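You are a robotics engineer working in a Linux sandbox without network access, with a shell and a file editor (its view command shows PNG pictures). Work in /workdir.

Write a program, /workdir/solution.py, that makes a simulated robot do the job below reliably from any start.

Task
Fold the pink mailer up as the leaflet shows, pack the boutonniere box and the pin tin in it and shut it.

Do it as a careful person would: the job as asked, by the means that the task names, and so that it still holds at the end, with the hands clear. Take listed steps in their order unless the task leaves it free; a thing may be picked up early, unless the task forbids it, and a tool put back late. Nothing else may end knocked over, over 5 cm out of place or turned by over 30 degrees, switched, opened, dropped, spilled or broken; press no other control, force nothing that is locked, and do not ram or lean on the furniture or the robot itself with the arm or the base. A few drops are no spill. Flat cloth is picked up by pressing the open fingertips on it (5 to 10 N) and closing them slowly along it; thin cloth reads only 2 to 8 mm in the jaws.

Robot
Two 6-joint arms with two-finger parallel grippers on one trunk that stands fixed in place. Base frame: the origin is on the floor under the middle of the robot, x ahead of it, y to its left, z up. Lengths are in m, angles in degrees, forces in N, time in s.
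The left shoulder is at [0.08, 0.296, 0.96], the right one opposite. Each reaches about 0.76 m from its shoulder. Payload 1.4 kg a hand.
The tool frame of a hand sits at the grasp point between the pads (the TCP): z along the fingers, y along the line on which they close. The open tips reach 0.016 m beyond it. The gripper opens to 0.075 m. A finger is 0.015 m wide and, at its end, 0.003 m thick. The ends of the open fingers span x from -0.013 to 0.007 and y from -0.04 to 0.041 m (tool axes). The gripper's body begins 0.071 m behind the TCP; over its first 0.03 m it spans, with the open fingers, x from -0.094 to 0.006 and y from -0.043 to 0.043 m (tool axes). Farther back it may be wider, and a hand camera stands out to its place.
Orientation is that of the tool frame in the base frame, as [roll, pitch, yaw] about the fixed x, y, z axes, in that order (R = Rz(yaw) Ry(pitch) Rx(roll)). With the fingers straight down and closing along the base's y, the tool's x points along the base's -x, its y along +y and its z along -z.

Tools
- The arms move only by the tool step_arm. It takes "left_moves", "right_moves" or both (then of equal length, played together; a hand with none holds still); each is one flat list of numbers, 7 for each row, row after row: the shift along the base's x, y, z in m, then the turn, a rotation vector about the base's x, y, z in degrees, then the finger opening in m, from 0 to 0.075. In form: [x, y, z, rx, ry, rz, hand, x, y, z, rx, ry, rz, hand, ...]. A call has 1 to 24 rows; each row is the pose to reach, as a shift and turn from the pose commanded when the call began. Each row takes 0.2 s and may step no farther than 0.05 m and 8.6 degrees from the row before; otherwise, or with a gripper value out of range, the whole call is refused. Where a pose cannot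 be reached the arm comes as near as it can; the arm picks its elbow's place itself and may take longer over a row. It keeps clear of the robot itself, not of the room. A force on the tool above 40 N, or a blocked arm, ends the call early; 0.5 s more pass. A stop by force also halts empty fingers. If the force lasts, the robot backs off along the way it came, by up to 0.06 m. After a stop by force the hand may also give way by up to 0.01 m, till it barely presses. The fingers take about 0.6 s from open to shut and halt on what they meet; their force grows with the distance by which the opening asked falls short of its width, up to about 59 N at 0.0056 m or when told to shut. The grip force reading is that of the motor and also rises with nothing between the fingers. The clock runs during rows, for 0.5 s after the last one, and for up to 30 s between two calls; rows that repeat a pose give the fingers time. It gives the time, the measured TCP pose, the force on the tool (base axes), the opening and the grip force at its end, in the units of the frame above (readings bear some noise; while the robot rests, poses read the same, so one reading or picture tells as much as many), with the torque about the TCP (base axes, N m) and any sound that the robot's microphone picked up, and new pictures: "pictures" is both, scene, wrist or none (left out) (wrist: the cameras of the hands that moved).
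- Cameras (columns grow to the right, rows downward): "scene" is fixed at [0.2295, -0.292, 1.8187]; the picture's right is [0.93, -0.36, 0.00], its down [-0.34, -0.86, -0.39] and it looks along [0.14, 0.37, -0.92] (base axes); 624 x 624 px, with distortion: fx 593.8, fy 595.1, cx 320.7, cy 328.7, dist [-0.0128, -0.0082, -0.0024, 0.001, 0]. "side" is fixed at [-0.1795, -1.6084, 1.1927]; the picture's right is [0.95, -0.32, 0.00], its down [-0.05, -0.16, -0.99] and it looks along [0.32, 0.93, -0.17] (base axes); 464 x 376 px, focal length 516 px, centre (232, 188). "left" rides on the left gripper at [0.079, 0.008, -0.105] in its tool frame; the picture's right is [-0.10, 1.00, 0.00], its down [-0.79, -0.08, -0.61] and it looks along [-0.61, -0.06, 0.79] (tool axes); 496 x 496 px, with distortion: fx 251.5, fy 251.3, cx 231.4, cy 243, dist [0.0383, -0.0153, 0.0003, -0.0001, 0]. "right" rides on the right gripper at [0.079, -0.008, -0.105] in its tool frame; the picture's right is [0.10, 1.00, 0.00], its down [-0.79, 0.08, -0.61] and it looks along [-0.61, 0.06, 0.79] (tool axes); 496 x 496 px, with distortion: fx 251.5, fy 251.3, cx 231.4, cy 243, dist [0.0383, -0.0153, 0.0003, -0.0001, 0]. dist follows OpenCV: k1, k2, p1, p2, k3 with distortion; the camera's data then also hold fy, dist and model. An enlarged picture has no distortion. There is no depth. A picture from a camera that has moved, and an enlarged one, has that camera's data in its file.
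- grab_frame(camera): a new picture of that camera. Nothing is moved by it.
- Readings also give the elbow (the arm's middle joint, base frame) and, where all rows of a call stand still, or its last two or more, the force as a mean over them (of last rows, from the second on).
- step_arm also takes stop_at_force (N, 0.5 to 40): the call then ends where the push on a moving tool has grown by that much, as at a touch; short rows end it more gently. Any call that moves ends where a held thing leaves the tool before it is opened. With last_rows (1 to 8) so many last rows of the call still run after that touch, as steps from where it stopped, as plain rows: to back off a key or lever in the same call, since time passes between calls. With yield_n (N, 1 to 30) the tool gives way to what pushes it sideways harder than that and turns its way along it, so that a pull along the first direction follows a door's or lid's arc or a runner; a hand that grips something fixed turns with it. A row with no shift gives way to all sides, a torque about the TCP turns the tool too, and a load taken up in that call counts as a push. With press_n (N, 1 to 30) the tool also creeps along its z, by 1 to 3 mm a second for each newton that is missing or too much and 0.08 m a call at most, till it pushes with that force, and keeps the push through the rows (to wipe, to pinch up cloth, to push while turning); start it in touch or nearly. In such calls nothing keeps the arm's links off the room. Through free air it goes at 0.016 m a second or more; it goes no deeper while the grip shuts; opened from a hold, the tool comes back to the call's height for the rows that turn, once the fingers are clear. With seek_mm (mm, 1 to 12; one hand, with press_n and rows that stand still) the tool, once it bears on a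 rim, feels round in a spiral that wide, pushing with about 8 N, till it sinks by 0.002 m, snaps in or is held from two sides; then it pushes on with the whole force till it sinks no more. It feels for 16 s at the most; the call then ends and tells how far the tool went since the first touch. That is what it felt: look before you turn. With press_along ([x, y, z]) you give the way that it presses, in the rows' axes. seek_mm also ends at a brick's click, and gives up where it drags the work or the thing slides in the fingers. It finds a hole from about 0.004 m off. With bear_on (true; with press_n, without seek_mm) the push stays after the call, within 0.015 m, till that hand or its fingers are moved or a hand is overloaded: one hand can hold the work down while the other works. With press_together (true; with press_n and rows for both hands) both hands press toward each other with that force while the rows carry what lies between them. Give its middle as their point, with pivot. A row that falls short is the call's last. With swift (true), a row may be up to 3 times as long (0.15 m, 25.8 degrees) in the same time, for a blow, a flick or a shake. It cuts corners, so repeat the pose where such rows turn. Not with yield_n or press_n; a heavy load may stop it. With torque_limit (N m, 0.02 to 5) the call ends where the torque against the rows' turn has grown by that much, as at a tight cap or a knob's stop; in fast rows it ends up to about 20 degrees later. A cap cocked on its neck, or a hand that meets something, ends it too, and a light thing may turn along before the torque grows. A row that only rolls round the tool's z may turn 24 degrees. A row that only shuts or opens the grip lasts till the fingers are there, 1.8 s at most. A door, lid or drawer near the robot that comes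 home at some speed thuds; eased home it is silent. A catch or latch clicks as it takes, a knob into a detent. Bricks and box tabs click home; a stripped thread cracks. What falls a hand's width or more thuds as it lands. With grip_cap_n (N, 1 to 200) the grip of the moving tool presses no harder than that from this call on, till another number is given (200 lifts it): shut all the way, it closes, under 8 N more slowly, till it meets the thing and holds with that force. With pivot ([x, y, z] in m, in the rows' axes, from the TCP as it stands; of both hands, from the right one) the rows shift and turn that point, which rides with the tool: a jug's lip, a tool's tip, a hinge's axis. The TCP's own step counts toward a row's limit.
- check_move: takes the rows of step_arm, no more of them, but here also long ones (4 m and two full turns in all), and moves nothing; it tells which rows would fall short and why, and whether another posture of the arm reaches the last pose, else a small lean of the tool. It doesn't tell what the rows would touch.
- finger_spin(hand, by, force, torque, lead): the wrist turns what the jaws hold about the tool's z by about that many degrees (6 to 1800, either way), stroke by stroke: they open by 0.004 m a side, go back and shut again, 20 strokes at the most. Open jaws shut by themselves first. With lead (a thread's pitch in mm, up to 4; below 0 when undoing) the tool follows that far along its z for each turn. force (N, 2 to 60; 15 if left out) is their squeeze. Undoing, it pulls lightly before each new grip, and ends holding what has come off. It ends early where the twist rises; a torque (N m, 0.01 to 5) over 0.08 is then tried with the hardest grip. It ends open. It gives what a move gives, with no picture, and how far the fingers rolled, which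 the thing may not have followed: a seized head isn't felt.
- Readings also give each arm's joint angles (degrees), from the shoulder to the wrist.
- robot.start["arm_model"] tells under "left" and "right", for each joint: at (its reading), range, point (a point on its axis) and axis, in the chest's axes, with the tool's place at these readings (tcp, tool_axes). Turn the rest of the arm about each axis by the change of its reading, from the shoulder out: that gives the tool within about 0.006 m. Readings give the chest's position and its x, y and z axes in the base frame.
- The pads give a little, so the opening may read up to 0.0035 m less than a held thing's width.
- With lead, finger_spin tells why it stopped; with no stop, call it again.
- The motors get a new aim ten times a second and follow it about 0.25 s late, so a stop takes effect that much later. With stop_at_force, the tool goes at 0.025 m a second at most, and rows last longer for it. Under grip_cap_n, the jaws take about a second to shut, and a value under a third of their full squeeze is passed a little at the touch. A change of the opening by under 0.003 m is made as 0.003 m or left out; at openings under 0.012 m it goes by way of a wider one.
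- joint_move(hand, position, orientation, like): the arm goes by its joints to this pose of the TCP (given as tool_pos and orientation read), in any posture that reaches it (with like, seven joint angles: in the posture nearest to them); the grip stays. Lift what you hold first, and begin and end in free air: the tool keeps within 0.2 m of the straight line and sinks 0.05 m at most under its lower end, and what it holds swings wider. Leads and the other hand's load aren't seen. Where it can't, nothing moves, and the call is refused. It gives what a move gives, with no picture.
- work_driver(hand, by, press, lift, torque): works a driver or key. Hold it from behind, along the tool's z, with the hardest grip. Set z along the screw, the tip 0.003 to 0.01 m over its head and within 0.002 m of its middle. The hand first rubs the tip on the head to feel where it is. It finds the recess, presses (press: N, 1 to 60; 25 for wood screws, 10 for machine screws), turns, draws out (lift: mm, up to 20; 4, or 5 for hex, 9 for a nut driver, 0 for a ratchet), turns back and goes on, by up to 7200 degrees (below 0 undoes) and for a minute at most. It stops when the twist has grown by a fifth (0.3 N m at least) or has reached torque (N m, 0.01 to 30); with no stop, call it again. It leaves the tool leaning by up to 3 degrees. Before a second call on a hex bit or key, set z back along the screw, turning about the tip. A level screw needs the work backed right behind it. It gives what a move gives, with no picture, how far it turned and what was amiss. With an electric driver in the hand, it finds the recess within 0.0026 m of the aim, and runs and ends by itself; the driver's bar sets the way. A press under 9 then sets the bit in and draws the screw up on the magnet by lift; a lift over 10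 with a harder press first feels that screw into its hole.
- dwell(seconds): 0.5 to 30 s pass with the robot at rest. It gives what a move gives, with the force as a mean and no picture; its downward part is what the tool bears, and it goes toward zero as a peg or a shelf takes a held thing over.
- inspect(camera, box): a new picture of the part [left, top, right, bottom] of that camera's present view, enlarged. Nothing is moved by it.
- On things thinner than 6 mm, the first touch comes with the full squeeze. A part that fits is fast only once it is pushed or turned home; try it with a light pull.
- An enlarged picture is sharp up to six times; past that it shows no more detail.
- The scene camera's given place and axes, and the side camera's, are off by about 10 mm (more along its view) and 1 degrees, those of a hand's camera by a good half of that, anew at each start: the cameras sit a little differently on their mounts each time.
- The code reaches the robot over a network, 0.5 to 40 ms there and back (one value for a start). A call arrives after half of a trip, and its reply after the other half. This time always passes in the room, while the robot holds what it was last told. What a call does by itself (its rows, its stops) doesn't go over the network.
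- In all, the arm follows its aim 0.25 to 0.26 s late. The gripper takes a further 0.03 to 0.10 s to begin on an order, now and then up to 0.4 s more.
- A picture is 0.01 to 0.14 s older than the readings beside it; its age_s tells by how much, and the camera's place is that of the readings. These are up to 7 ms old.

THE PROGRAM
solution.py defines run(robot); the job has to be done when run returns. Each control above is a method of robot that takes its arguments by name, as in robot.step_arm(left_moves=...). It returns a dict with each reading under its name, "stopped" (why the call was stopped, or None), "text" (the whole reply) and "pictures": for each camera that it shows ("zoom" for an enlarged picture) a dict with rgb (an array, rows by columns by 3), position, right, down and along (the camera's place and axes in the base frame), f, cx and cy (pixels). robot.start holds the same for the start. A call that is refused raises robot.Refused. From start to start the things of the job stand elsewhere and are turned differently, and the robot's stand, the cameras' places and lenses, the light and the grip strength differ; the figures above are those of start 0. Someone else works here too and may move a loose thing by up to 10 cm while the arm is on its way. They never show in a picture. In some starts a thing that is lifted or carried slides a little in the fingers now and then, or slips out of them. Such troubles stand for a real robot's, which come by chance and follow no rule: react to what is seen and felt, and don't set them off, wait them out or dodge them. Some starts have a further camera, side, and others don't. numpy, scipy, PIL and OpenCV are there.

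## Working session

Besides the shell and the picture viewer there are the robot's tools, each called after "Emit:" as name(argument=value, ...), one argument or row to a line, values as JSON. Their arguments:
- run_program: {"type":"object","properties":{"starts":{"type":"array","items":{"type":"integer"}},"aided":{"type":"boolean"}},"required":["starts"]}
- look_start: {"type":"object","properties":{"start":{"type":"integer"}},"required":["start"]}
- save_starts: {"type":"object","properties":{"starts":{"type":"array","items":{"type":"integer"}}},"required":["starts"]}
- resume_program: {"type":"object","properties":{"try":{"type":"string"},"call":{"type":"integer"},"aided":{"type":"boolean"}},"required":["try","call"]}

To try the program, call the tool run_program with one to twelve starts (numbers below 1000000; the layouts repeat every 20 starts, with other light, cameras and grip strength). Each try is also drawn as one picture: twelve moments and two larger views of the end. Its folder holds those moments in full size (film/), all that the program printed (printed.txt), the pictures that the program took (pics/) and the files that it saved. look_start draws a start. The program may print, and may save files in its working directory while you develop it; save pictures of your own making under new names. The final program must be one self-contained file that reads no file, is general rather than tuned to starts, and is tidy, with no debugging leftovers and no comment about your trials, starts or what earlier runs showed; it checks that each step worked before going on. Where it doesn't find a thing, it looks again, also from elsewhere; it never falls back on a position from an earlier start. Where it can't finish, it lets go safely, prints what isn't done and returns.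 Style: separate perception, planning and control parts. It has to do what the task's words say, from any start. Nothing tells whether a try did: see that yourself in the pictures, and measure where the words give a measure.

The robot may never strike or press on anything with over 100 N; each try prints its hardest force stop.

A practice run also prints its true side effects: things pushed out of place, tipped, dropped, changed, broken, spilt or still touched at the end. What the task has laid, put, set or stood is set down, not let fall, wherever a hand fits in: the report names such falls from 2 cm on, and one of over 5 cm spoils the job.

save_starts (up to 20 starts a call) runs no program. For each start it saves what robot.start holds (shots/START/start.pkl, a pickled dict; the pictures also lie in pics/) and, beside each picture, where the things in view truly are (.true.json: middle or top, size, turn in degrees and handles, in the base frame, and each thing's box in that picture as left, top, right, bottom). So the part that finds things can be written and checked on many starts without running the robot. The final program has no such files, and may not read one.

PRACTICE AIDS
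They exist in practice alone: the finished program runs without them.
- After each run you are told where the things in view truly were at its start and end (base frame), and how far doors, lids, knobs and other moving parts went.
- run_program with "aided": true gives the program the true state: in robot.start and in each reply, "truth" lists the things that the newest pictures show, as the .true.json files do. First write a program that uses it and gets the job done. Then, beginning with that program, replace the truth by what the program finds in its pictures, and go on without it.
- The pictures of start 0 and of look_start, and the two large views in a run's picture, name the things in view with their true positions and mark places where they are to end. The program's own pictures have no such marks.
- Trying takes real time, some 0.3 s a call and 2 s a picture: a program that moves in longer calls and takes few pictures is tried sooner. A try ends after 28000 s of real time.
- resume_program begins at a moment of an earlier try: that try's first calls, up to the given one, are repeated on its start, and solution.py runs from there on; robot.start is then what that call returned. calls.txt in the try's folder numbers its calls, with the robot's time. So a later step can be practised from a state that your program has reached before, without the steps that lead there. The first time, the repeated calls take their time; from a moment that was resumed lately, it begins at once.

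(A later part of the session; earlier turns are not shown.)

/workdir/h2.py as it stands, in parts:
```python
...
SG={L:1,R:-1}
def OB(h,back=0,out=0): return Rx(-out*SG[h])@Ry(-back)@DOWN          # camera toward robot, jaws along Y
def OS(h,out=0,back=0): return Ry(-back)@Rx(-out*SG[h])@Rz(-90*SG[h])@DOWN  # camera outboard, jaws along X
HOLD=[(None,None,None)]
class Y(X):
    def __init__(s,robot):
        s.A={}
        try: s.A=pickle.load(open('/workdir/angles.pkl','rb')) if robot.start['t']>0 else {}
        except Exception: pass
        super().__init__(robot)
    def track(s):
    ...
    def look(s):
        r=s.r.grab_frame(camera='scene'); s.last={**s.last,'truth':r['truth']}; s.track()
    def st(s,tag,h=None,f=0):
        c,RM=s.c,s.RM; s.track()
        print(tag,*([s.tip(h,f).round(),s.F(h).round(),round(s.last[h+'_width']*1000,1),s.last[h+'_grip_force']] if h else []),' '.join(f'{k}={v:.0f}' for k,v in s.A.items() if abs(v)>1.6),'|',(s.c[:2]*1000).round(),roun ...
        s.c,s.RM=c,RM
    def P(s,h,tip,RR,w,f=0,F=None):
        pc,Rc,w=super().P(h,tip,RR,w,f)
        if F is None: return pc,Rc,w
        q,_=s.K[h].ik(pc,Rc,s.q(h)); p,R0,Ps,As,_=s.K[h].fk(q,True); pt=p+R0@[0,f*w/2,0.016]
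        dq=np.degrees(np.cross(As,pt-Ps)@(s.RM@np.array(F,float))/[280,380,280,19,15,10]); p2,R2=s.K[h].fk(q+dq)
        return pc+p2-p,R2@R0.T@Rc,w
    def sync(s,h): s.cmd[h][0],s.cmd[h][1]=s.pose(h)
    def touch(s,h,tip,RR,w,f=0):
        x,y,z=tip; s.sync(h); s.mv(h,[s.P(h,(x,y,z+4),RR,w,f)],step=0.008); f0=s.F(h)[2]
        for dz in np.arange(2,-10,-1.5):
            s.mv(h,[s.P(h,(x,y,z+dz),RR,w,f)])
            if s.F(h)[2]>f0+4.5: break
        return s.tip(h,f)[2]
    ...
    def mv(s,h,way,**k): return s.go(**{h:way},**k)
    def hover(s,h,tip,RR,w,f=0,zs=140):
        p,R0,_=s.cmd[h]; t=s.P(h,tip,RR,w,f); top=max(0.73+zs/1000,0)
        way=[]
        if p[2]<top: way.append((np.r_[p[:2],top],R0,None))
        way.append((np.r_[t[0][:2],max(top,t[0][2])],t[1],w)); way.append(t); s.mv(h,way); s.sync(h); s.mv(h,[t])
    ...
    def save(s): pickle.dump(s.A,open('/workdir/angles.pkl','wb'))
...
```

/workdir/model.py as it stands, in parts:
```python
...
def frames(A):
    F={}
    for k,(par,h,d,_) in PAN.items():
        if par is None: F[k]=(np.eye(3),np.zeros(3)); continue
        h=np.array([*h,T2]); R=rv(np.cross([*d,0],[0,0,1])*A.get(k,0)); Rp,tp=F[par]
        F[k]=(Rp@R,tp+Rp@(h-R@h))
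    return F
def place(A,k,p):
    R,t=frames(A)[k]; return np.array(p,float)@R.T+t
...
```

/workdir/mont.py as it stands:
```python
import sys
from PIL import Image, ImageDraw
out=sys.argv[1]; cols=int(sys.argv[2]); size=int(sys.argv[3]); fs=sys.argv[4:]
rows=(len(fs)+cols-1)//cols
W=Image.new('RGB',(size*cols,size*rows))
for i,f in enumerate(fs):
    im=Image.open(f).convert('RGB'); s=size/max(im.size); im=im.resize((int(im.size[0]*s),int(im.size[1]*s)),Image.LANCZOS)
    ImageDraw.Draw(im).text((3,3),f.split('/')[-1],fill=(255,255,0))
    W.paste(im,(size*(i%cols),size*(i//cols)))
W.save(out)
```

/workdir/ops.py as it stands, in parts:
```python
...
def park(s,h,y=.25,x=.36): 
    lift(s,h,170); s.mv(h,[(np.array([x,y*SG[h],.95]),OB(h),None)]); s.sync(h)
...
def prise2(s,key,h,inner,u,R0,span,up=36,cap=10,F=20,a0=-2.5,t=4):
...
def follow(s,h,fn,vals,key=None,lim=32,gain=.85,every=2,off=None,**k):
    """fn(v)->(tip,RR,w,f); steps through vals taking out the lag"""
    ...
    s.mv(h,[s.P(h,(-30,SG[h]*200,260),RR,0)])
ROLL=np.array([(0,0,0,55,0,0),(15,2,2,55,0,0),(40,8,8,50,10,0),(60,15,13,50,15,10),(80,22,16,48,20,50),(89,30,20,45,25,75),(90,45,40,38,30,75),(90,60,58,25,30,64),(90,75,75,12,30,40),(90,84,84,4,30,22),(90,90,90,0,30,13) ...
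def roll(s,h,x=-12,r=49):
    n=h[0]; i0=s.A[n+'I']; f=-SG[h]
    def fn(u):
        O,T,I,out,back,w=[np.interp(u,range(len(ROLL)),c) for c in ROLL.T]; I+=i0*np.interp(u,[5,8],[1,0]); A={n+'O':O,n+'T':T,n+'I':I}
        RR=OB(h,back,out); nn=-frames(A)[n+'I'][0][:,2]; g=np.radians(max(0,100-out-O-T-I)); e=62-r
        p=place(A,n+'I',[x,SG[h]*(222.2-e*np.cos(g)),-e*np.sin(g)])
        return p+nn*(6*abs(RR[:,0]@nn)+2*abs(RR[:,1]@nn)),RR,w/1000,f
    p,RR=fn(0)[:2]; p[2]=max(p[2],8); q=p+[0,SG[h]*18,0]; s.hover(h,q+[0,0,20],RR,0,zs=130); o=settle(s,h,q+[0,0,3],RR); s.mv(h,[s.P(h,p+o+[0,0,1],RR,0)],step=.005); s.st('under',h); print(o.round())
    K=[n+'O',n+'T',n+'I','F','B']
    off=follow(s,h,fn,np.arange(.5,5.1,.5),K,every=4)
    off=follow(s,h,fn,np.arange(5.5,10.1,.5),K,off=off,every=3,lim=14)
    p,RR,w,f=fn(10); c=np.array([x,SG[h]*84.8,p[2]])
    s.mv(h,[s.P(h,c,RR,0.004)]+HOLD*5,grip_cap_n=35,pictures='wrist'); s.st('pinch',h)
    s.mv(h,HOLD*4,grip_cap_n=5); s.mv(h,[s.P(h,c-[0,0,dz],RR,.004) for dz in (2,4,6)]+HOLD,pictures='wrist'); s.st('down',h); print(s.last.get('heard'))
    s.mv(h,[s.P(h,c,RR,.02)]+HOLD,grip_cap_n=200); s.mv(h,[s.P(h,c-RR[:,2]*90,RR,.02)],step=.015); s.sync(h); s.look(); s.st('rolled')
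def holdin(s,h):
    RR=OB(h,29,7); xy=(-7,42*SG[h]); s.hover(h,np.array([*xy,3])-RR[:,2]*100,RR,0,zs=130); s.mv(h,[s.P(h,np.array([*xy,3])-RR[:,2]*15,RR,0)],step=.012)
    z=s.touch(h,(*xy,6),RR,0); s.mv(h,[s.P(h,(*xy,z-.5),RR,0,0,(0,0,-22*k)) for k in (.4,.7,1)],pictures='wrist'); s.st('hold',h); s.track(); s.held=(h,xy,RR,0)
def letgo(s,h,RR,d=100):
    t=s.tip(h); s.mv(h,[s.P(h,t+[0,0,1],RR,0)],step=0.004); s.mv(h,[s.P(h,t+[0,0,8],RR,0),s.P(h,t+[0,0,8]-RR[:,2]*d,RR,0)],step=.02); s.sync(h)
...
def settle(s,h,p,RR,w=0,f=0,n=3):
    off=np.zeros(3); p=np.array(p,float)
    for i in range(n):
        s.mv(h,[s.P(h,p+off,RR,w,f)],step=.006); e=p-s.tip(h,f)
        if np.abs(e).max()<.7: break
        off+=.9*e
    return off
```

Emit:
resume_program(
  try="042_start3",
  call=461,
  aided=true,
)

```text
start 3: the program ran to its end; ended at 756 s after 49 calls; force stops 0; side effects: none; picture: runs/043_start3/film.png
truly, at the start (base frame, m): pink mailer middle [0.357, -0.023, 0.731], turned -95.0 degrees; boutonniere box middle [0.467, -0.245, 0.742], turned 132.0 degrees; pink mailer inside top [0.361, -0.023, 0.733], turned -95.0 degrees; pin tin middle [0.489, 0.353, 0.739], turned 49.0 degrees; pink mailer left wall top middle [0.371, 0.134, 0.731], turned to 0.0 degrees (shut 90.0, open 0.0); pink mailer left inner wall middle [0.374, 0.169, 0.731], turned to 0.0 degrees (shut 90.0, open 0.0); pink mailer left outer wall middle [0.368, 0.098, 0.731], turned to -0.0 degrees (shut 90.0, open 0.0); pink mailer left front ear middle [0.279, 0.095, 0.731], turned to -0.0 degrees (shut 90.0, open 0.0); pink mailer left back ear middle [0.454, 0.079, 0.731], turned to 0.0 degrees (shut 90.0, open 0.0); short cream rose middle [0.336, 0.383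, 0.808], turned -90.0 degrees; short cream rose middle [0.246, 0.383, 0.808], turned -90.0 degrees; pink mailer front wall middle [0.269, -0.015, 0.731], turned to 0.0 degrees (shut 90.0, open 0.0); pink mailer left lid wing middle [0.542, 0.062, 0.731], turned to 0.0 degrees (shut 90.0, open 0.0); pink mailer back wall middle [0.446, -0.031, 0.731], turned to -0.0 degrees (shut 90.0, open 0.0); short red rose middle [0.336, 0.459, 0.808], turned -90.0 degrees; pink mailer lid middle [0.533, -0.038, 0.731], turned to -0.0 degrees (shut 90.0, open 0.0)
truly, at the end (base frame, m): pink mailer middle [0.369, -0.004, 0.731], turned -89.0 degrees; boutonniere box middle [0.538, -0.221, 0.742], turned 134.0 degrees; pink mailer inside top [0.373, -0.004, 0.733], turned -89.0 degrees; pin tin middle [0.489, 0.353, 0.739], turned 49.0 degrees; short cream rose middle [0.336, 0.383, 0.808], turned -90.0 degrees; pink mailer right lid wing middle [0.431, -0.103, 0.852], turned to -0.0 degrees (shut 90.0, open 0.0); pink mailer left lid wing middle [0.431, 0.098, 0.851], turned to -8.9 degrees (shut 90.0, open 0.0); pink mailer right wall top middle [0.371, -0.089, 0.797], turned to 80.4 degrees (shut 90.0, open 0.0); pink mailer left inner wall middle [0.365, 0.188, 0.732], turned to 0.3 degrees (shut 90.0, open 0.0); short red rose middle [0.336, 0.459, 0.808], turned -90.0 degrees; pink mailer left wall top middle [0.365, 0.153, 0.732], turned to -0.1 degrees (shut 90.0, open 0.0); pink mailer right outer wall middle [0.371, -0.092, 0.764], turned to 89.6 degrees (shut 90.0, open 0.0); pink mailer right inner wall middle [0.37, -0.085, 0.766], turned to 98.9 degrees (shut 90.0, open 0.0); short red rose middle [0.246, 0.459, 0.808], turned -90.0 degrees; pink mailer left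 front ear middle [0.336, 0.08, 0.763], turned to 91.8 degrees (shut 90.0, open 0.0); pink mailer tuck flap middle [0.432, -0.002, 0.935], turned to 1.2 degrees (shut 90.0, open 0.0)
truly, parts that move: pink mailer left wall top turns from 90 (shut) to 0 (open) degrees: 0 at the start, -0.5 to 1 on the way, -0.1 at the end; pink mailer left inner wall turns from 90 (shut) to 0 (open) degrees: 0 at the start, -0.7 to 0.4 on the way, 0.3 at the end; pink mailer left outer wall turns from 90 (shut) to 0 (open) degrees: -0 at the start, -0.1 to 0.2 on the way, 0 at the end; pink mailer left front ear turns from 90 (shut) to 0 (open) degrees: -0 at the start, -0 to 92.2 on the way, 91.8 at the end; pink mailer left back ear turns from 90 (shut) to 0 (open) degrees: 0 at the start, 0 to 93.9 on the way, 93.9 at the end; pink mailer front wall turns from 90 (shut) to 0 (open) degrees: 0 at the start, 0 to 90.5 on the way, 90 at the end; pink mailer left lid wing turns from 90 (shut) to 0 (open) degrees: 0 at the start, -34.3 to 25.4 on the way, -8.9 at the end; pink mailer back wall turns from 90 (shut) to 0 (open) degrees: -0 at the start, -0 to 89.8 on the way, 88.5 at the end
hold [-10. -43.   4.] [-1. -0. 21.] 0.0 41.6 lFE=92 lBE=94 F=90 lW=-9 B=88 rI=99 rBE=90 rFE=90 rO=90 rT=80 | [368.  -4.] 1.1
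under [-13. 213.   8.] [-0.  1. -1.] 0.0 41.5 lFE=92 lBE=94 F=90 lW=-9 B=88 rI=99 rBE=90 rFE=90 rO=90 rT=80 | [368.  -4.] 1.1
[-1. -0.  1.]
2: lO=0 lT=-0 lI=0 F=90 B=88 e [0 2 0] off [0 1 1]
4: lO=0 lT=-0 lI=0 F=90 B=88 e [1 0 0] off [0 0 1]
5: lO=0 lT=-0 lI=0 F=90 B=88 e [0 0 0] off [0 0 0]
6: lO=0 lT=-0 lI=0 F=90 B=88 e [-2  1 -2] off [-1  0 -2]
8: lO=0 lT=-0 lI=0 F=90 B=88 e [-1  1 -1] off [-1  2 -2]
10: lO=0 lT=-0 lI=0 F=90 B=88 e [ 0 -1 -1] off [-2  1 -1]
10: lO=0 lT=-0 lI=0 F=90 B=88 e [0 1 0] off [-2  2 -1]
pinch [-10.  85.  18.] [-1.  1. -0.] 4.2 0.2 lFE=92 lBE=94 F=90 lW=-9 B=88 rI=99 rBE=90 rFE=90 rO=90 rT=80 | [369.  -4.] 1.2
NOTE left hand out of reach, approached as far as the arm can: row 2 (row 2: the arm would meet the other arm; short by 0.004 m and 0.0 degrees)
down [-11.  84.  18.] [-0.  1. -0.] 4.2 0.0 lFE=92 lBE=94 F=90 lW=-9 B=88 rI=99 rBE=90 rFE=90 rO=90 rT=80 | [369.  -4.] 1.2
None
rolled lFE=92 lBE=94 F=90 lW=-9 B=88 rI=99 rBE=90 rFE=90 rO=90 rT=80 | [369.  -4.] 1.2
end lFE=92 lBE=94 F=90 lW=-9 B=88 rI=99 rBE=90 rFE=90 rO=90 rT=80 | [369.  -4.] 1.2
```

```bash
cd /workdir/runs/042_start3/pics; python3 /workdir/mont.py /workdir/v/a.png 3 420 490_left.png 494_left.png 501_left.png 513_left.png 537_left.png 541_left.png; grep -h "I up\|^dn" ../../03[89]*/printed.txt ../../040*/printed.txt | cut -c1-150; grep -n "prise2" ../../040*/*.py ../../039*/*.py 2>/dev/null | head
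```

```text
(no output)
```

View /workdir/v/a.png

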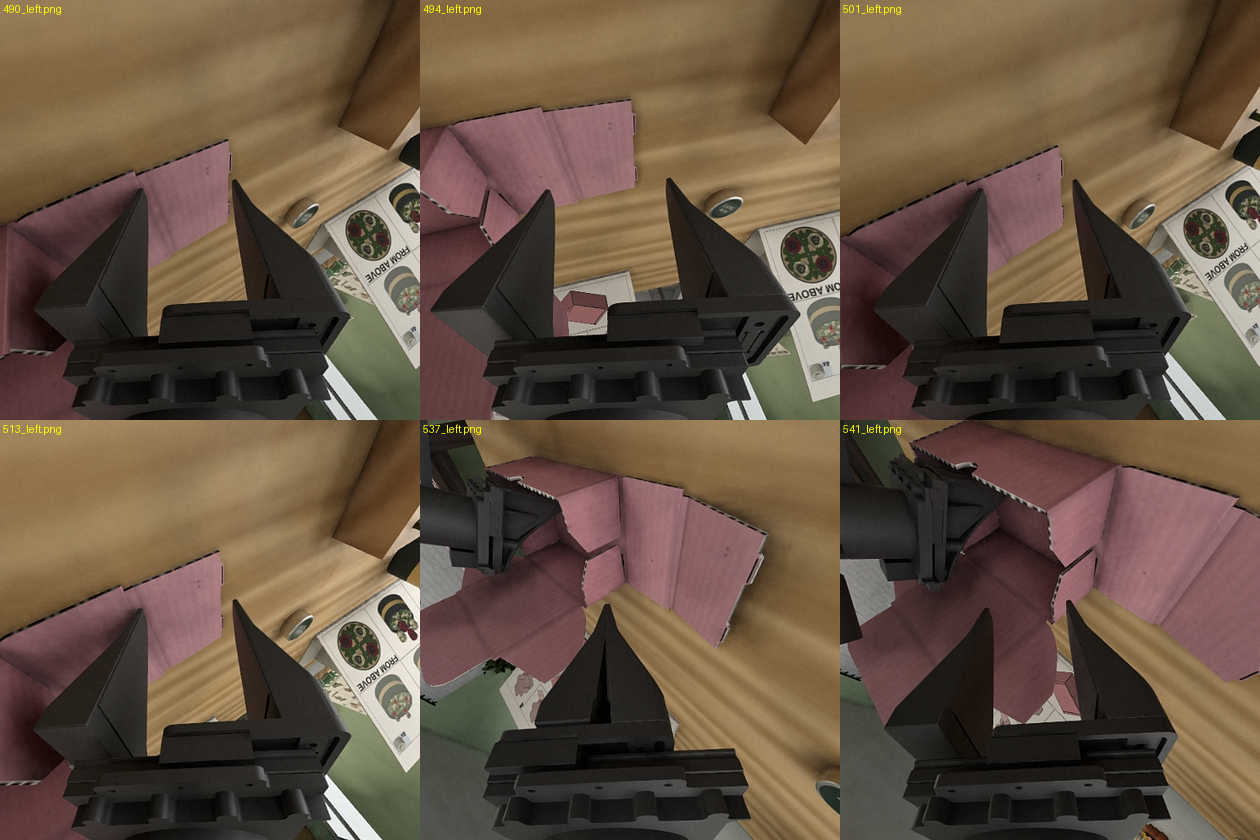

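```bash
cd /workdir; python3 - <<'E'
s=open('/workdir/ops.py').read()
s=s.replace("(90,84,84,4,30,22),(90,90,90,0,30,13)","(90,84,84,7,30,22),(90,90,90,4,30,13)")
s=s.replace("RR=OB(h,29,7); xy=(-7,42*SG[h])","RR=OB(h,29,10); xy=(-7,42*SG[h])")
open('/workdir/ops.py','w').write(s)
import pickle
pickle.dump(dict(lFE=92,lBE=94,F=90,lW=-9,B=88,rI=99,rBE=90,rFE=90,rO=90,rT=80,lI=0,lT=0,lO=0,L=0,K=0,rW=0),open('/workdir/angles.pkl','wb'))
E
cat > solution.py <<'E'
import sys,os; sys.path.insert(0,'/workdir')
from ops import *
def run(robot):
    b=Y(robot); b.look()
    for i in range(2):
        prise2(b,'lI',L,(-33,155),(0,1),OB(L,15),.070,up=32); b.look()
        if b.A['lI']>13: break
    park(b,L); b.look(); holdin(b,R); roll(b,L); park(b,L); letgo(b,R,OB(R,29,10)); park(b,R); b.look(); b.st('end'); b.save()
E
```

```text
(no output)
```

Emit:
resume_program(
  try="042_start3",
  call=461,
  aided=true,
)

```text
start 3: the program ran to its end; ended at 794 s after 76 calls; force stops 0; side effects: none; picture: runs/044_start3/film.png
truly, at the start (base frame, m): pink mailer middle [0.357, -0.023, 0.731], turned -95.0 degrees; boutonniere box middle [0.467, -0.245, 0.742], turned 132.0 degrees; pink mailer inside top [0.361, -0.023, 0.733], turned -95.0 degrees; pin tin middle [0.489, 0.353, 0.739], turned 49.0 degrees; pink mailer left wall top middle [0.371, 0.134, 0.731], turned to 0.0 degrees (shut 90.0, open 0.0); pink mailer left inner wall middle [0.374, 0.169, 0.731], turned to 0.0 degrees (shut 90.0, open 0.0); pink mailer left outer wall middle [0.368, 0.098, 0.731], turned to -0.0 degrees (shut 90.0, open 0.0); pink mailer left front ear middle [0.279, 0.095, 0.731], turned to -0.0 degrees (shut 90.0, open 0.0); pink mailer left back ear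 middle [0.454, 0.079, 0.731], turned to 0.0 degrees (shut 90.0, open 0.0); short cream rose middle [0.336, 0.383, 0.808], turned -90.0 degrees; short cream rose middle [0.246, 0.383, 0.808], turned -90.0 degrees; pink mailer front wall middle [0.269, -0.015, 0.731], turned to 0.0 degrees (shut 90.0, open 0.0); pink mailer left lid wing middle [0.542, 0.062, 0.731], turned to 0.0 degrees (shut 90.0, open 0.0); pink mailer back wall middle [0.446, -0.031, 0.731], turned to -0.0 degrees (shut 90.0, open 0.0); short red rose middle [0.336, 0.459, 0.808], turned -90.0 degrees; pink mailer lid middle [0.533, -0.038, 0.731], turned to -0.0 degrees (shut 90.0, open 0.0)
truly, at the end (base frame, m): pink mailer middle [0.371, -0.005, 0.731], turned -77.0 degrees; boutonniere box middle [0.538, -0.221, 0.742], turned 134.0 degrees; pink mailer inside top [0.375, -0.004, 0.733], turned -77.0 degrees; pin tin middle [0.489, 0.353, 0.739], turned 49.0 degrees; short cream rose middle [0.336, 0.383, 0.808], turned -90.0 degrees; pink mailer left lid wing middle [0.409, 0.107, 0.852], turned to -8.8 degrees (shut 90.0, open 0.0); pink mailer right lid wing middle [0.451, -0.09, 0.852], turned to -0.0 degrees (shut 90.0, open 0.0); pink mailer left wall top middle [0.342, 0.121, 0.786], turned to 31.1 degrees (shut 90.0, open 0.0); pink mailer left inner wall middle [0.348, 0.093, 0.801], turned to 74.8 degrees (shut 90.0, open 0.0); pink mailer right wall top middle [0.391, -0.088, 0.797], turned to 80.4 degrees (shut 90.0, open 0.0); short red rose middle [0.336, 0.459, 0.808], turned -90.0 degrees; pink mailer right outer wall middle [0.391, -0.091, 0.764], turned to 89.6 degrees (shut 90.0, open 0.0); pink mailer left outer wall middle [0.346, 0.101, 0.757], turned to 51.3 degrees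 (shut 90.0, open 0.0); pink mailer right inner wall middle [0.39, -0.084, 0.766], turned to 98.9 degrees (shut 90.0, open 0.0); pink mailer left back ear middle [0.383, 0.085, 0.763], turned to 89.5 degrees (shut 90.0, open 0.0); pink mailer tuck flap middle [0.429, 0.009, 0.935], turned to 1.1 degrees (shut 90.0, open 0.0)
truly, parts that move: pink mailer left wall top turns from 90 (shut) to 0 (open) degrees: 0 at the start, -1.3 to 58.7 on the way, 31.1 at the end; pink mailer left inner wall turns from 90 (shut) to 0 (open) degrees: 0 at the start, 0 to 138 on the way, 74.8 at the end; pink mailer left outer wall turns from 90 (shut) to 0 (open) degrees: -0 at the start, -0.2 to 90.5 on the way, 51.3 at the end; pink mailer left front ear turns from 90 (shut) to 0 (open) degrees: -0 at the start, -0 to 93 on the way, 89.3 at the end; pink mailer left back ear turns from 90 (shut) to 0 (open) degrees: 0 at the start, 0 to 93.9 on the way, 89.5 at the end; pink mailer front wall turns from 90 (shut) to 0 (open) degrees: 0 at the start, 0 to 90.1 on the way, 90.1 at the end; pink mailer left lid wing turns from 90 (shut) to 0 (open) degrees: 0 at the start, -8.9 to 0 on the way, -8.8 at the end; pink mailer back wall turns from 90 (shut) to 0 (open) degrees: -0 at the start, -0 to 88.9 on the way, 88.9 at the end
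lI up [-36. 159.   6.] [ 1.  3. 13.] 62.4 8.4 lFE=92 lBE=94 F=90 lW=-9 B=88 rI=99 rBE=90 rFE=90 rO=90 rT=80 lI=30 lT=5 | [368.  -3.] 1.2
dn lFE=92 lBE=94 F=90 lW=-9 B=88 rI=99 rBE=90 rFE=90 rO=90 rT=80 lI=10 | [369.  -4.] 1.3
lI up [-36. 159.   5.] [-1.  1. 17.] 61.8 11.0 lFE=92 lBE=94 F=90 lW=-9 B=88 rI=99 rBE=90 rFE=90 rO=90 rT=80 lI=44 | [368.  -2.] 1.0
dn lFE=92 lBE=94 F=90 lW=-9 B=88 rI=99 rBE=90 rFE=90 rO=90 rT=80 lI=20 | [368.  -3.] 1.2
hold [-13. -45.   3.] [-2. -3. 26.] 0.0 41.6 lFE=92 lBE=94 F=90 lW=-9 B=89 rI=99 rBE=90 rFE=90 rO=90 rT=80 lI=20 | [369.  -2.] 1.2
under [-13. 213.   9.] [-0.  1.  0.] 0.0 40.4 lFE=92 lBE=94 F=90 lW=-9 B=89 rI=99 rBE=90 rFE=90 rO=90 rT=80 lI=20 | [369.  -2.] 1.2
[ 0. -1. -1.]
2: lO=34 lT=9 lI=38 F=90 B=89 e [ 0 -2  0] off [-2 -4  0]
4: lO=87 lT=8 lI=36 F=90 B=89 e [-1  2 -2] off [-1  0 -5]
5: lO=90 lT=15 lI=54 F=90 B=89 e [-1 -1  1] off [-2 -1 -4]
6: lO=90 lT=11 lI=98 F=90 B=89 e [-1  1 -1] off [-5  0 -6]
8: lO=89 lT=9 lI=136 F=90 B=89 e [1 0 1] off [-4  3 -6]
NOTE stopped in row 1 (left hand): the held thing left the tool; the commanded pose is now the measured one
NOTE stopped in row 1 (left hand): the held thing left the tool; the commanded pose is now the measured one
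10: lO=90 lT=45 lI=125 F=90 B=89 e [ 0 -1  3] off [-3 -1 -3]
10: lO=90 lT=53 lI=122 F=90 B=89 e [ 2 -2  2] off [-1 -3 -1] mv[2. 4.] 2
pinch [-12.  85.  15.] [ 2. -2. -4.] 8.7 32.8 lFE=90 lBE=90 F=90 lW=-9 B=89 rI=99 rBE=90 rFE=90 rO=90 rT=80 lI=122 lT=58 lO=90 | [370.   4.] 2.2
down [-12.  86.  13.] [-6.  3. 15.] 8.7 32.6 lFE=90 lBE=90 F=90 lW=-9 B=89 rI=99 rBE=90 rFE=90 rO=90 rT=80 lI=121 lT=59 lO=90 | [370.   4.] 2.2
None
rolled lFE=89 lBE=90 F=90 lW=-9 B=89 rI=99 rBE=90 rFE=90 rO=90 rT=80 lI=75 lT=31 lO=52 | [365.  -4.] 10.0
end lFE=89 lBE=90 F=90 lW=-9 B=89 rI=99 rBE=90 rFE=90 rO=90 rT=80 lI=75 lT=31 lO=51 | [371.  -5.] 13.2
```

```bash
cd /workdir; grep -i "grab" runs/044_start3/calls.txt | tail -5 | tr '\n' ';'; python3 - <<'E'
s=open('/workdir/ops.py').read()
a=s.index("    s.mv(h,[s.P(h,c,RR,0.004)]+HOLD*5,grip_cap_n=35"); b=s.index("def holdin")
s=s[:a]+'''    def pinch(cap):
        s.mv(h,[s.P(h,c,RR,0.002)]+HOLD*6,grip_cap_n=cap,pictures='wrist'); s.st('pinch',h)
    for i in range(3):
        pinch(9)
        if s.last[h+'_width']>.0108: pinch(35); s.mv(h,[s.P(h,c,RR,0.014)]+HOLD*2); pinch(9)
        t=s.tip(h); s.sync(h); ok=False
        for F in (6,12,18,24,30):
            s.mv(h,[s.P(h,t,RR,.002,0,(0,0,-F))],step=.004,pictures='wrist'); s.track(); print(F,s.tip(h).round(),s.F(h).round(),s.last[h+'_grip_force'],s.A[n+'T'],s.A[n+'I'],s.last.get('heard'))
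            if ok: break
            ok='click' in s.last['text']
        s.mv(h,[s.P(h,t,RR,.002)],step=.005); s.mv(h,[s.P(h,c,RR,.016)]+HOLD*2)
        if ok: break
    s.mv(h,[s.P(h,c,RR,.026)]+HOLD,grip_cap_n=200); s.sync(h); settle(s,h,c,RR,.026); s.mv(h,[s.P(h,c+[0,0,70],RR,.026)],step=.015); s.sync(h); s.look(); s.st('rolled')
'''+s[b:]
s=s.replace("(90,45,40,38,30,75),(90,60,58,25,30,64),(90,75,75,12,30,40),(90,84,84,7,30,22),(90,90,90,4,30,13)","(90,38,47,38,30,75),(90,48,70,25,30,64),(90,55,95,12,30,45),(90,58,110,7,30,28),(90,60,120,4,30,16)")
s+='''
def pressT(s,h,side,F=25,out=40):
    RR=OB(h,15,out); xy=(0,85.5*side); s.hover(h,np.array([*xy,69])-RR[:,2]*30,RR,0,zs=150); settle(s,h,(*xy,76),RR)
    z=s.touch(h,(*xy,72),RR,0); u=np.array([0,side*-.34*-1,-.94]); s.mv(h,[s.P(h,(*xy,z-.5),RR,0,0,u*F*k) for k in (.4,.7,1)],pictures='wrist'); s.st('pressT',h)
'''
open('/workdir/ops.py','w').write(s)
import pickle
pickle.dump(dict(lFE=92,lBE=94,F=90,lW=-9,B=88,rI=99,rBE=90,rFE=90,rO=90,rT=80,lI=20,lT=0,lO=0,L=0,K=0,rW=0),open('/workdir/angles.pkl','wb'))
E
cat > solution.py <<'E'
import sys,os; sys.path.insert(0,'/workdir')
from ops import *
def run(robot):
    b=Y(robot); b.look(); holdin(b,R); roll(b,L); park(b,L); letgo(b,R,OB(R,29,10)); park(b,R); b.look(); b.st('end'); b.save()
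E
```

```text
476 715.8 s grab_frame;488 733.6 s grab_frame;491 736.5 s grab_frame;530 782.8 s grab_frame;537 793.6 s grab_frame;
```

Emit:
resume_program(
  try="044_start3",
  call=491,
  aided=true,
)

```text
start 3: the program ran to its end; ended at 838 s after 80 calls; force stops 0; side effects: none; picture: runs/045_start3/film.png
truly, at the start (base frame, m): pink mailer middle [0.357, -0.023, 0.731], turned -95.0 degrees; boutonniere box middle [0.467, -0.245, 0.742], turned 132.0 degrees; pink mailer inside top [0.361, -0.023, 0.733], turned -95.0 degrees; pin tin middle [0.489, 0.353, 0.739], turned 49.0 degrees; pink mailer left wall top middle [0.371, 0.134, 0.731], turned to 0.0 degrees (shut 90.0, open 0.0); pink mailer left inner wall middle [0.374, 0.169, 0.731], turned to 0.0 degrees (shut 90.0, open 0.0); pink mailer left outer wall middle [0.368, 0.098, 0.731], turned to -0.0 degrees (shut 90.0, open 0.0); pink mailer left front ear middle [0.279, 0.095, 0.731], turned to -0.0 degrees (shut 90.0, open 0.0); pink mailer left back ear middle [0.454, 0.079, 0.731], turned to 0.0 degrees (shut 90.0, open 0.0); short cream rose middle [0.336, 0.383, 0.808], turned -90.0 degrees; short cream rose middle [0.246, 0.383, 0.808], turned -90.0 degrees; pink mailer front wall middle [0.269, -0.015, 0.731], turned to 0.0 degrees (shut 90.0, open 0.0); pink mailer left lid wing middle [0.542, 0.062, 0.731], turned to 0.0 degrees (shut 90.0, open 0.0); pink mailer back wall middle [0.446, -0.031, 0.731], turned to -0.0 degrees (shut 90.0, open 0.0); short red rose middle [0.336, 0.459, 0.808], turned -90.0 degrees; pink mailer lid middle [0.533, -0.038, 0.731], turned to -0.0 degrees (shut 90.0, open 0.0)
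truly, at the end (base frame, m): pink mailer middle [0.366, 0.008, 0.731], turned -71.0 degrees; boutonniere box middle [0.538, -0.221, 0.742], turned 134.0 degrees; pink mailer inside top [0.37, 0.009, 0.733], turned -71.0 degrees; pin tin middle [0.489, 0.353, 0.739], turned 49.0 degrees; pink mailer left lid wing middle [0.393, 0.123, 0.851], turned to -8.7 degrees (shut 90.0, open 0.0); short cream rose middle [0.336, 0.383, 0.808], turned -90.0 degrees; pink mailer left wall top middle [0.325, 0.13, 0.786], turned to 32.6 degrees (shut 90.0, open 0.0); pink mailer left inner wall middle [0.334, 0.102, 0.799], turned to 77.0 degrees (shut 90.0, open 0.0); pink mailer right lid wing middle [0.454, -0.069, 0.852], turned to -0.0 degrees (shut 90.0, open 0.0); pink mailer tuck flap middle [0.423, 0.027, 0.935], turned to 1.1 degrees (shut 90.0, open 0.0); short red rose middle [0.336, 0.459, 0.808], turned -90.0 degrees; pink mailer right wall top middle [0.393, -0.073, 0.797], turned to 80.5 degrees (shut 90.0, open 0.0); pink mailer left outer wall middle [0.331, 0.111, 0.757], turned to 51.3 degrees (shut 90.0, open 0.0); pink mailer left back ear middle [0.369, 0.099, 0.763], turned to 89.3 degrees (shut 90.0, open 0.0); pink mailer lid middle [0.422, 0.026, 0.851], turned to -0.2 degrees (shut 90.0, open 0.0); pink mailer right outer wall middle [0.394, -0.076, 0.764], turned to 89.6 degrees (shut 90.0, open 0.0)
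truly, parts that move: pink mailer left wall top turns from 90 (shut) to 0 (open) degrees: 0 at the start, -1.3 to 59 on the way, 32.6 at the end; pink mailer left inner wall turns from 90 (shut) to 0 (open) degrees: 0 at the start, 0 to 139.9 on the way, 77 at the end; pink mailer left outer wall turns from 90 (shut) to 0 (open) degrees: -0 at the start, -0.2 to 90.5 on the way, 51.3 at the end; pink mailer left front ear turns from 90 (shut) to 0 (open) degrees: -0 at the start, -0 to 93 on the way, 89 at the end; pink mailer left back ear turns from 90 (shut) to 0 (open) degrees: 0 at the start, 0 to 93.9 on the way, 89.3 at the end; pink mailer front wall turns from 90 (shut) to 0 (open) degrees: 0 at the start, 0 to 90.1 on the way, 90.1 at the end; pink mailer left lid wing turns from 90 (shut) to 0 (open) degrees: 0 at the start, -8.9 to 0 on the way, -8.7 at the end; pink mailer back wall turns from 90 (shut) to 0 (open) degrees: -0 at the start, -0 to 88.9 on the way, 88.9 at the end
short by 0.004 m and 1.0 degrees)
12 [-13.  85.  16.] [ 1. -5. -0.] 12.5 56.9 120.9 None
NOTE left hand out of reach, approached as far as the arm can: row 1 (row 1: the arm would meet the robot's body; short by 0.005 m and 1.0 degrees)
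18 [-13.  85.  16.] [ 1. -5.  0.] 12.4 56.9 120.9 None
NOTE left hand out of reach, approached as far as the arm can: row 1 (row 1: the arm would meet the robot's body; short by 0.003 m and 1.0 degrees)
24 [-13.  85.  16.] [ 3. -6.  0.] 12.0 56.9 120.9 None
NOTE left hand out of reach, approached as far as the arm can: row 1 (row 1: the arm would meet the robot's body; short by 0.004 m and 1.0 degrees)
30 [-13.  85.  16.] [ 2. -6. -0.] 11.5 56.9 120.9 None
NOTE left hand out of reach, approached as far as the arm can: row 1 (row 1: the arm would meet the robot's body; short by 0.004 m and 1.0 degrees)
pinch [-13.  86.  20.] [ 0. -3. -1.] 13.2 7.5 lFE=90 lBE=90 F=90 lW=-9 B=89 rI=99 rBE=90 rFE=90 rO=90 rT=80 lI=123 lT=53 lO=90 | [352.  17.] 9.8
pinch [-13.  86.  19.] [ 3. -9. -2.] 9.6 31.9 lFE=90 lBE=90 F=90 lW=-9 B=89 rI=99 rBE=90 rFE=90 rO=90 rT=80 lI=121 lT=58 lO=90 | [352.  24.] 10.2
pinch [-13.  86.  19.] [ 1. -3. -0.] 12.0 8.2 lFE=90 lBE=90 F=90 lW=-9 B=89 rI=99 rBE=90 rFE=90 rO=90 rT=80 lI=121 lT=56 lO=90 | [353.  21.] 9.8
NOTE left hand out of reach, approached as far as the arm can: row 3 (row 3: the arm would meet the robot's body; short by 0.006 m and 1.0 degrees)
6 [-13.  86.  18.] [-1. -3. -0.] 8.7 56.1 121.2 None
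NOTE left hand out of reach, approached as far as the arm can: row 1 (row 1: the arm would meet the robot's body; short by 0.004 m and 1.0 degrees)
12 [-13.  86.  18.] [-2. -2. -0.] 8.2 56.1 121.2 None
NOTE left hand out of reach, approached as far as the arm can: row 1 (row 1: the arm would meet the robot's body; short by 0.004 m and 1.0 degrees)
18 [-14.  86.  18.] [-1. -2. -0.] 7.7 56.1 121.2 None
NOTE left hand out of reach, approached as far as the arm can: row 1 (row 1: the arm would meet the robot's body; short by 0.004 m and 1.0 degrees)
24 [-14.  86.  18.] [-0. -3.  1.] 8.5 56.1 121.2 None
NOTE left hand out of reach, approached as far as the arm can: row 1 (row 1: the arm would meet the robot's body; short by 0.004 m and 1.0 degrees)
30 [-14.  86.  18.] [-1. -3.  0.] 7.9 56.1 121.2 None
rolled lFE=89 lBE=89 F=90 lW=-9 B=89 rI=99 rBE=90 rFE=90 rO=90 rT=80 lI=80 lT=33 lO=64 | [353.   9.] 11.5
end lFE=89 lBE=89 F=90 lW=-9 B=89 rI=99 rBE=90 rFE=90 rO=90 rT=80 lI=77 lT=33 lO=51 | [366.   8.] 18.7
```

```bash
cd /workdir; grep -v NOTE runs/045_start3/printed.txt | head -24 | sed 's/lFE.*rT=80//' | cut -c1-160
```

```text
hold [-12. -45.   4.] [-2. -2. 24.] 0.0 41.8  lI=20 | [369.  -2.] 1.3
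under [-13. 213.   9.] [ 2.  1. -2.] 0.0 41.4  lI=20 | [369.  -2.] 1.3
[-0. -0. -2.]
2: lO=34 lT=9 lI=37 F=90 B=89 e [ 1 -2  0] off [-2 -5  0]
4: lO=87 lT=8 lI=36 F=90 B=89 e [-1  1 -2] off [-2 -1 -6]
5: lO=90 lT=15 lI=54 F=90 B=89 e [-1 -1  2] off [-3 -2 -5]
6: lO=90 lT=11 lI=98 F=90 B=89 e [-1  2  0] off [-4  0 -5]
8: lO=89 lT=10 lI=133 F=90 B=89 e [-1  2  0] off [-5  5 -8]
10: lO=90 lT=36 lI=130 F=90 B=89 e [-2  2  2] off [-7 10 -7]
10: lO=90 lT=45 lI=126 F=90 B=89 e [ 2 -3  3] off [-6  7 -4] mv[-1.  7.] 1
pinch [-12.  83.  20.] [-0.  2. -1.] 13.5 4.7  lI=124 lT=50 lO=90 | [368.   4.] 2.2
pinch [-12.  84.  19.] [-0.  0. -4.] 9.0 31.5  lI=122 lT=58 lO=90 | [368.   7.] 3.3
pinch [-12.  84.  20.] [0. 0. 0.] 11.4 5.5  lI=122 lT=54 lO=90 | [369.   1.] 2.7
6 [-11.  85.  18.] [ 3. -2.  1.] 5.0 55.9 121.6 None
12 [-12.  86.  16.] [ 1. -1.  4.] 4.3 57.4 120.8 None
18 [-14.  86.  16.] [ 4. -4.  6.] 9.2 58.0 120.4 None
24 [-14.  86.  16.] [ 3. -3.  5.] 8.2 58.5 120.2 None
30 [-15.  86.  15.] [ 3. -4.  5.] 7.8 58.7 120.1 None
pinch [-14.  86.  15.] [ 2. -4.  0.] 11.7 8.4  lI=122 lT=56 lO=90 | [354.  15.] 9.2
pinch [-14.  86.  15.] [ 1. -6. -0.] 9.3 31.9  lI=121 lT=58 lO=90 | [354.  20.] 9.2
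pinch [-13.  84.  17.] [ 2. -4. -0.] 10.5 10.9  lI=121 lT=58 lO=90 | [357.  17.] 8.2
6 [-13.  85.  16.] [ 2. -6. -0.] 13.2 57.6 120.7 None
12 [-13.  85.  16.] [ 1. -5. -0.] 12.5 56.9 120.9 None
18 [-13.  85.  16.] [ 1. -5.  0.] 12.4 56.9 120.9 None
```

```bash
cd /workdir; grep -h "rT=" runs/040_start3/printed.txt | sed 's/lFE=92 lBE=94//' | cut -c1-130 | tail -22; ls runs/040_start3; grep -h "T=" runs/023*/printed.txt | cut -c1-130 | head -20
```

```text
1: rO=10 rT=5 rI=20 F=91 B=90 e [0 0 1] off [0 1 3]
2: rO=37 rT=9 rI=25 F=91 B=90 e [0 1 0] off [-1  2  2]
3: rO=64 rT=8 rI=24 F=91 B=90 e [ 0  0 -1] off [-1  1  1]
4: rO=90 rT=7 rI=23 F=91 B=90 e [ 0 -2 -2] off [ 0  0 -2]
5: rO=90 rT=22 rI=37 F=91 B=90 e [-1 -1 -1] off [-1 -1 -5]
6: rO=90 rT=34 rI=41 F=91 B=90 e [ 0  0 -1] off [-2 -2 -5]
6: rO=90 rT=50 rI=42 F=91 B=90 e [0 0 1] off [-2 -2 -4]
6: rO=90 rT=63 rI=41 F=91 B=90 e [-1 -1  0] off [-2 -3 -4]
7: rO=90 rT=75 rI=42 F=91 B=90 e [-1 -2 -1] off [-3 -4 -5]
8: rO=89 rT=91 rI=40 F=91 B=90 e [-1 -1  0] off [-3 -5 -5]
8: rO=89 rT=98 rI=47 F=91 B=90 e [-1 -1  0] off [-4 -6 -6]
8: rO=89 rT=98 rI=58 F=91 B=90 e [-1  0  1] off [-5 -6 -5]
9: rO=89 rT=97 rI=64 F=90 B=90 e [-1 -2 -1] off [-5 -8 -6]
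10: rO=89 rT=96 rI=67 F=90 B=90 e [ 0 -6 -2] off [ -6 -13  -7]
10: rO=89 rT=94 rI=69 F=90 B=90 e [-1 -9 -2] off [ -7 -21  -9]
pinch10 [-11. -78.  20.] [-3. -2.  7.] 24.0 11.6  F=90 lW=25 B=90 rI=70 rBE=90 rFE=90 rO=89 rT=93 | [393. -10.] -5.4
pinch20 [-11. -79.  20.] [-0. -0.  6.] 22.8 15.3  F=90 lW=25 B=90 rI=74 rBE=90 rFE=90 rO=89 rT=90 | [393. -10.] -5.4
pinch35 [-10. -86.  20.] [0. 0. 8.] 8.7 30.9  F=90 lW=25 B=90 rI=111 rBE=90 rFE=90 rO=90 rT=69 | [393. -10.] -5.4
rolled  F=90 lW=25 B=90 rI=107 rBE=90 rFE=90 rO=90 rT=70 | [393. -10.] -5.4
calls.txt
film
film.png
pics
printed.txt
solution.py
60 [ -10. -147.   97.] [ 1. -1. -0.] 40.1 0.3 rI=18 rT=8 lW=14 rO=49 F=6 lI=9 | [445. 190.] -0.7
75 [ -10. -116.  108.] [-2. -2.  1.] 0.0 44.3 rI=14 rT=5 lW=14 rO=70 F=6 lI=9 | [445. 190.] -0.6
90 [-11. -87. 113.] [-2. -2.  1.] 0.0 43.4 rI=13 rT=4 lW=14 rO=85 F=6 lI=9 | [445. 190.] -0.7
105 [-10. -58. 109.] [ 0. -0.  0.] 0.0 43.5 rI=13 rT=4 lW=14 rO=100 F=6 lI=9 | [445. 190.] -0.7
120 [-10. -30.  98.] [-2. -3.  1.] 0.0 43.7 rI=12 rT=3 lW=14 rO=117 F=6 lI=9 | [445. 190.] -0.7
135 [-9. -8. 81.] [-1. -2.  1.] 0.0 43.1 rI=12 rT=3 lW=14 rO=131 F=6 lI=9 | [445. 190.] -0.7
```

```bash
cd /workdir
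python3 - <<'E'
s=open('/workdir/ops.py').read()
a=s.index("ROLL=np.array"); b=s.index("    p,RR,w,f=fn(10)")
s=s[:a]+'''def wallfn(h,tab,x,r):
    n=h[0]; f=-SG[h]; tab=np.array(tab,float)
    def fn(u):
        O,T,I,out,back,w=[np.interp(u,range(len(tab)),c) for c in tab.T]; A={n+'O':O,n+'T':T,n+'I':I}
        RR=OB(h,back,out); nn=-frames(A)[n+'I'][0][:,2]; g=np.radians(max(0,100-out-O-T-I)); e=62-r
        p=place(A,n+'I',[x,SG[h]*(222.2-e*np.cos(g)),-e*np.sin(g)])
        return p+nn*(6*abs(RR[:,0]@nn)+2*abs(RR[:,1]@nn)),RR,w/1000,f
    return fn
def back(s,h,fn,us,off):
    s.mv(h,[s.P(h,fn(u)[0]+off*k,*fn(u)[1:]) for u,k in zip(us,np.linspace(.9,0,len(us)))],step=.012)
def wall1(s,h,x=-12):
    n=h[0]; i0=s.A[n+'I']; fn=wallfn(h,[(0,0,i0,50,0,0),(15,4,i0+8,50,0,0),(40,8,i0+13,50,10,0),(65,8,i0+13,50,15,0),(88,8,i0+13,48,20,0)],x,49)
    p,RR=fn(0)[:2]; p[2]=max(p[2],8); q=p+[0,SG[h]*18,0]; s.hover(h,q+[0,0,20],RR,0,zs=130); o=settle(s,h,q+[0,0,3],RR); s.mv(h,[s.P(h,p+o+[0,0,1],RR,0)],step=.005)
    off=follow(s,h,fn,np.arange(.5,4.1,.5),[n+'O',n+'T',n+'I'],every=8); s.last=s.r.dwell(seconds=3)
    back(s,h,fn,[3.5,3,2.5,2,1.6],off); s.mv(h,[s.P(h,fn(1.6)[0]+[0,SG[h]*25,0],*fn(1.6)[1:])],pictures='wrist'); s.sync(h); s.st('w1')
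def wall2(s,h,x=-12):
    n=h[0]; O,T,I=[s.A[n+k] for k in 'OTI']; j=I+8
    fn=wallfn(h,[(O-8,T,I,50,15,0),(O,T,I,50,15,0),((O+90)/2,T+5,j,50,15,0),(90,T+10,j,50,15,0),(90,40,j,48,18,0),(90,60,j,42,20,0),(90,80,j,35,22,0),(90,98,j,30,22,0)],x,20)
    p,RR=fn(0)[:2]; s.mv(h,[s.P(h,p+[0,SG[h]*20,0],RR,0)],step=.015); s.sync(h); o=settle(s,h,p,RR)
    off=follow(s,h,fn,np.arange(1,7.1,.5),[n+'O',n+'T',n+'I'],every=3,off=o,lim=24); s.last=s.r.dwell(seconds=5); s.mv(h,HOLD,pictures='wrist'); s.st('w2top')
    fb=wallfn(h,[(90,98,j,30,22,0),(90,75,j,35,22,0),(75,60,j-5,45,18,0),(60,55,I,50,15,0),(45,50,I,50,15,0),(35,45,I,50,15,0)],x,20)
    s.mv(h,[s.P(h,fn(7)[0]+off*k,*fn(7)[1:]) for k in (.8,.6)],step=.005); back(s,h,fb,np.arange(.5,5.1,.5),off*.6); s.mv(h,[s.P(h,fb(5)[0]+[0,SG[h]*20,20],*fb(5)[1:])],pictures='wrist'); s.sync(h); s.st('w2')
def roll(s,h,x=-12,r=49):
    n=h[0]; O,T,I=[s.A[n+k] for k in 'OTI']
    fn=wallfn(h,[(O-8,T,I,48,20,0),(O,T,I,48,20,10),((O+90)/2,T+8,I+3,46,22,50),(88,T+16,I+6,42,25,75),(90,85,I+14,34,30,75),(90,90,50,24,30,62),(90,88,68,12,30,42),(90,82,84,7,30,28),(90,76,96,4,30,18)],x,r)
    p,RR=fn(0)[:2]; s.mv(h,[s.P(h,p+[0,SG[h]*15,15],RR,0)],step=.015); s.sync(h); o=settle(s,h,p,RR)
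    K=[n+'O',n+'T',n+'I']
    off=follow(s,h,fn,np.arange(1,8.1,.5),K,off=o,every=3,lim=12)
'''+s[b:].replace("fn(10)","fn(8)")
s+='''
def carry(s,h,goal,head,out=15,y=30):
    s.look(); Rk=frames(s.A)['K'][0]; RR=Rk@Ry(90)@OS(h,out,0); G=lambda d,w,dz=0: s.P(h,place(s.A,'K',[290-d,SG[h]*y,1.5])+[0,0,dz],RR,w)
    s.mv(h,[G(-25,.05)]); s.sync(h); s.mv(h,[G(-25,.05),G(25,.05)],step=.015); s.sync(h); s.mv(h,[G(25,.05)]); s.mv(h,[G(25,0)]+HOLD*4,grip_cap_n=20,pictures='wrist'); s.st('grip',h); s.track()
    s.mv(h,[G(25,0,8)],step=.004); s.c=np.r_[goal,.73]; s.RM=Rz(head); s.mv(h,[G(25,0,8)],step=.01,ang=3); s.mv(h,[G(25,0,0)],step=.003,pictures='wrist'); s.st('down',h)
    s.mv(h,[G(25,.05)]+HOLD,grip_cap_n=200); s.mv(h,[G(-25,.05)],step=.015); s.sync(h); s.look(); s.st('carried')
'''
open('/workdir/ops.py','w').write(s)
import pickle
pickle.dump(dict(lFE=92,lBE=94,F=90,lW=-9,B=88,rI=99,rBE=90,rFE=90,rO=90,rT=80,lI=20,lT=0,lO=0,L=0,K=0,rW=0),open('/workdir/angles.pkl','wb'))
E
python3 - <<'E'
import sys; sys.path.insert(0,'/workdir')
from ops import *
for B in (90,50):
  Rk=frames({'B':B})['K'][0]; print((Rk@Ry(90)@OS(R,15,0)).round(2), Rk.round(2))
E
cat > solution.py <<'E'
import sys,os; sys.path.insert(0,'/workdir')
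from ops import *
def run(robot):
    b=Y(robot); b.look(); b.mv(R,[(np.array([.40,-.15,1.0]),OS(R,15),None)]); carry(b,R,(.425,-.01),0); b.mv(R,[(np.array([.36,-.25,.98]),OB(R),None)]); b.sync(R); b.look()
    holdin(b,R); wall1(b,L); wall2(b,L); roll(b,L); park(b,L); letgo(b,R,OB(R,29,10)); park(b,R); b.look(); b.st('end'); b.save()
E
```

```text
[[-0.   -1.    0.  ]
 [-0.97  0.    0.26]
 [-0.26  0.   -0.97]] [[ 0.  0. -1.]
 [ 0.  1.  0.]
 [ 1.  0.  0.]]
[[-0.17 -0.77 -0.62]
 [-0.97  0.    0.26]
 [-0.2   0.64 -0.74]] [[ 0.64  0.   -0.77]
 [ 0.    1.    0.  ]
 [ 0.77  0.    0.64]]
```

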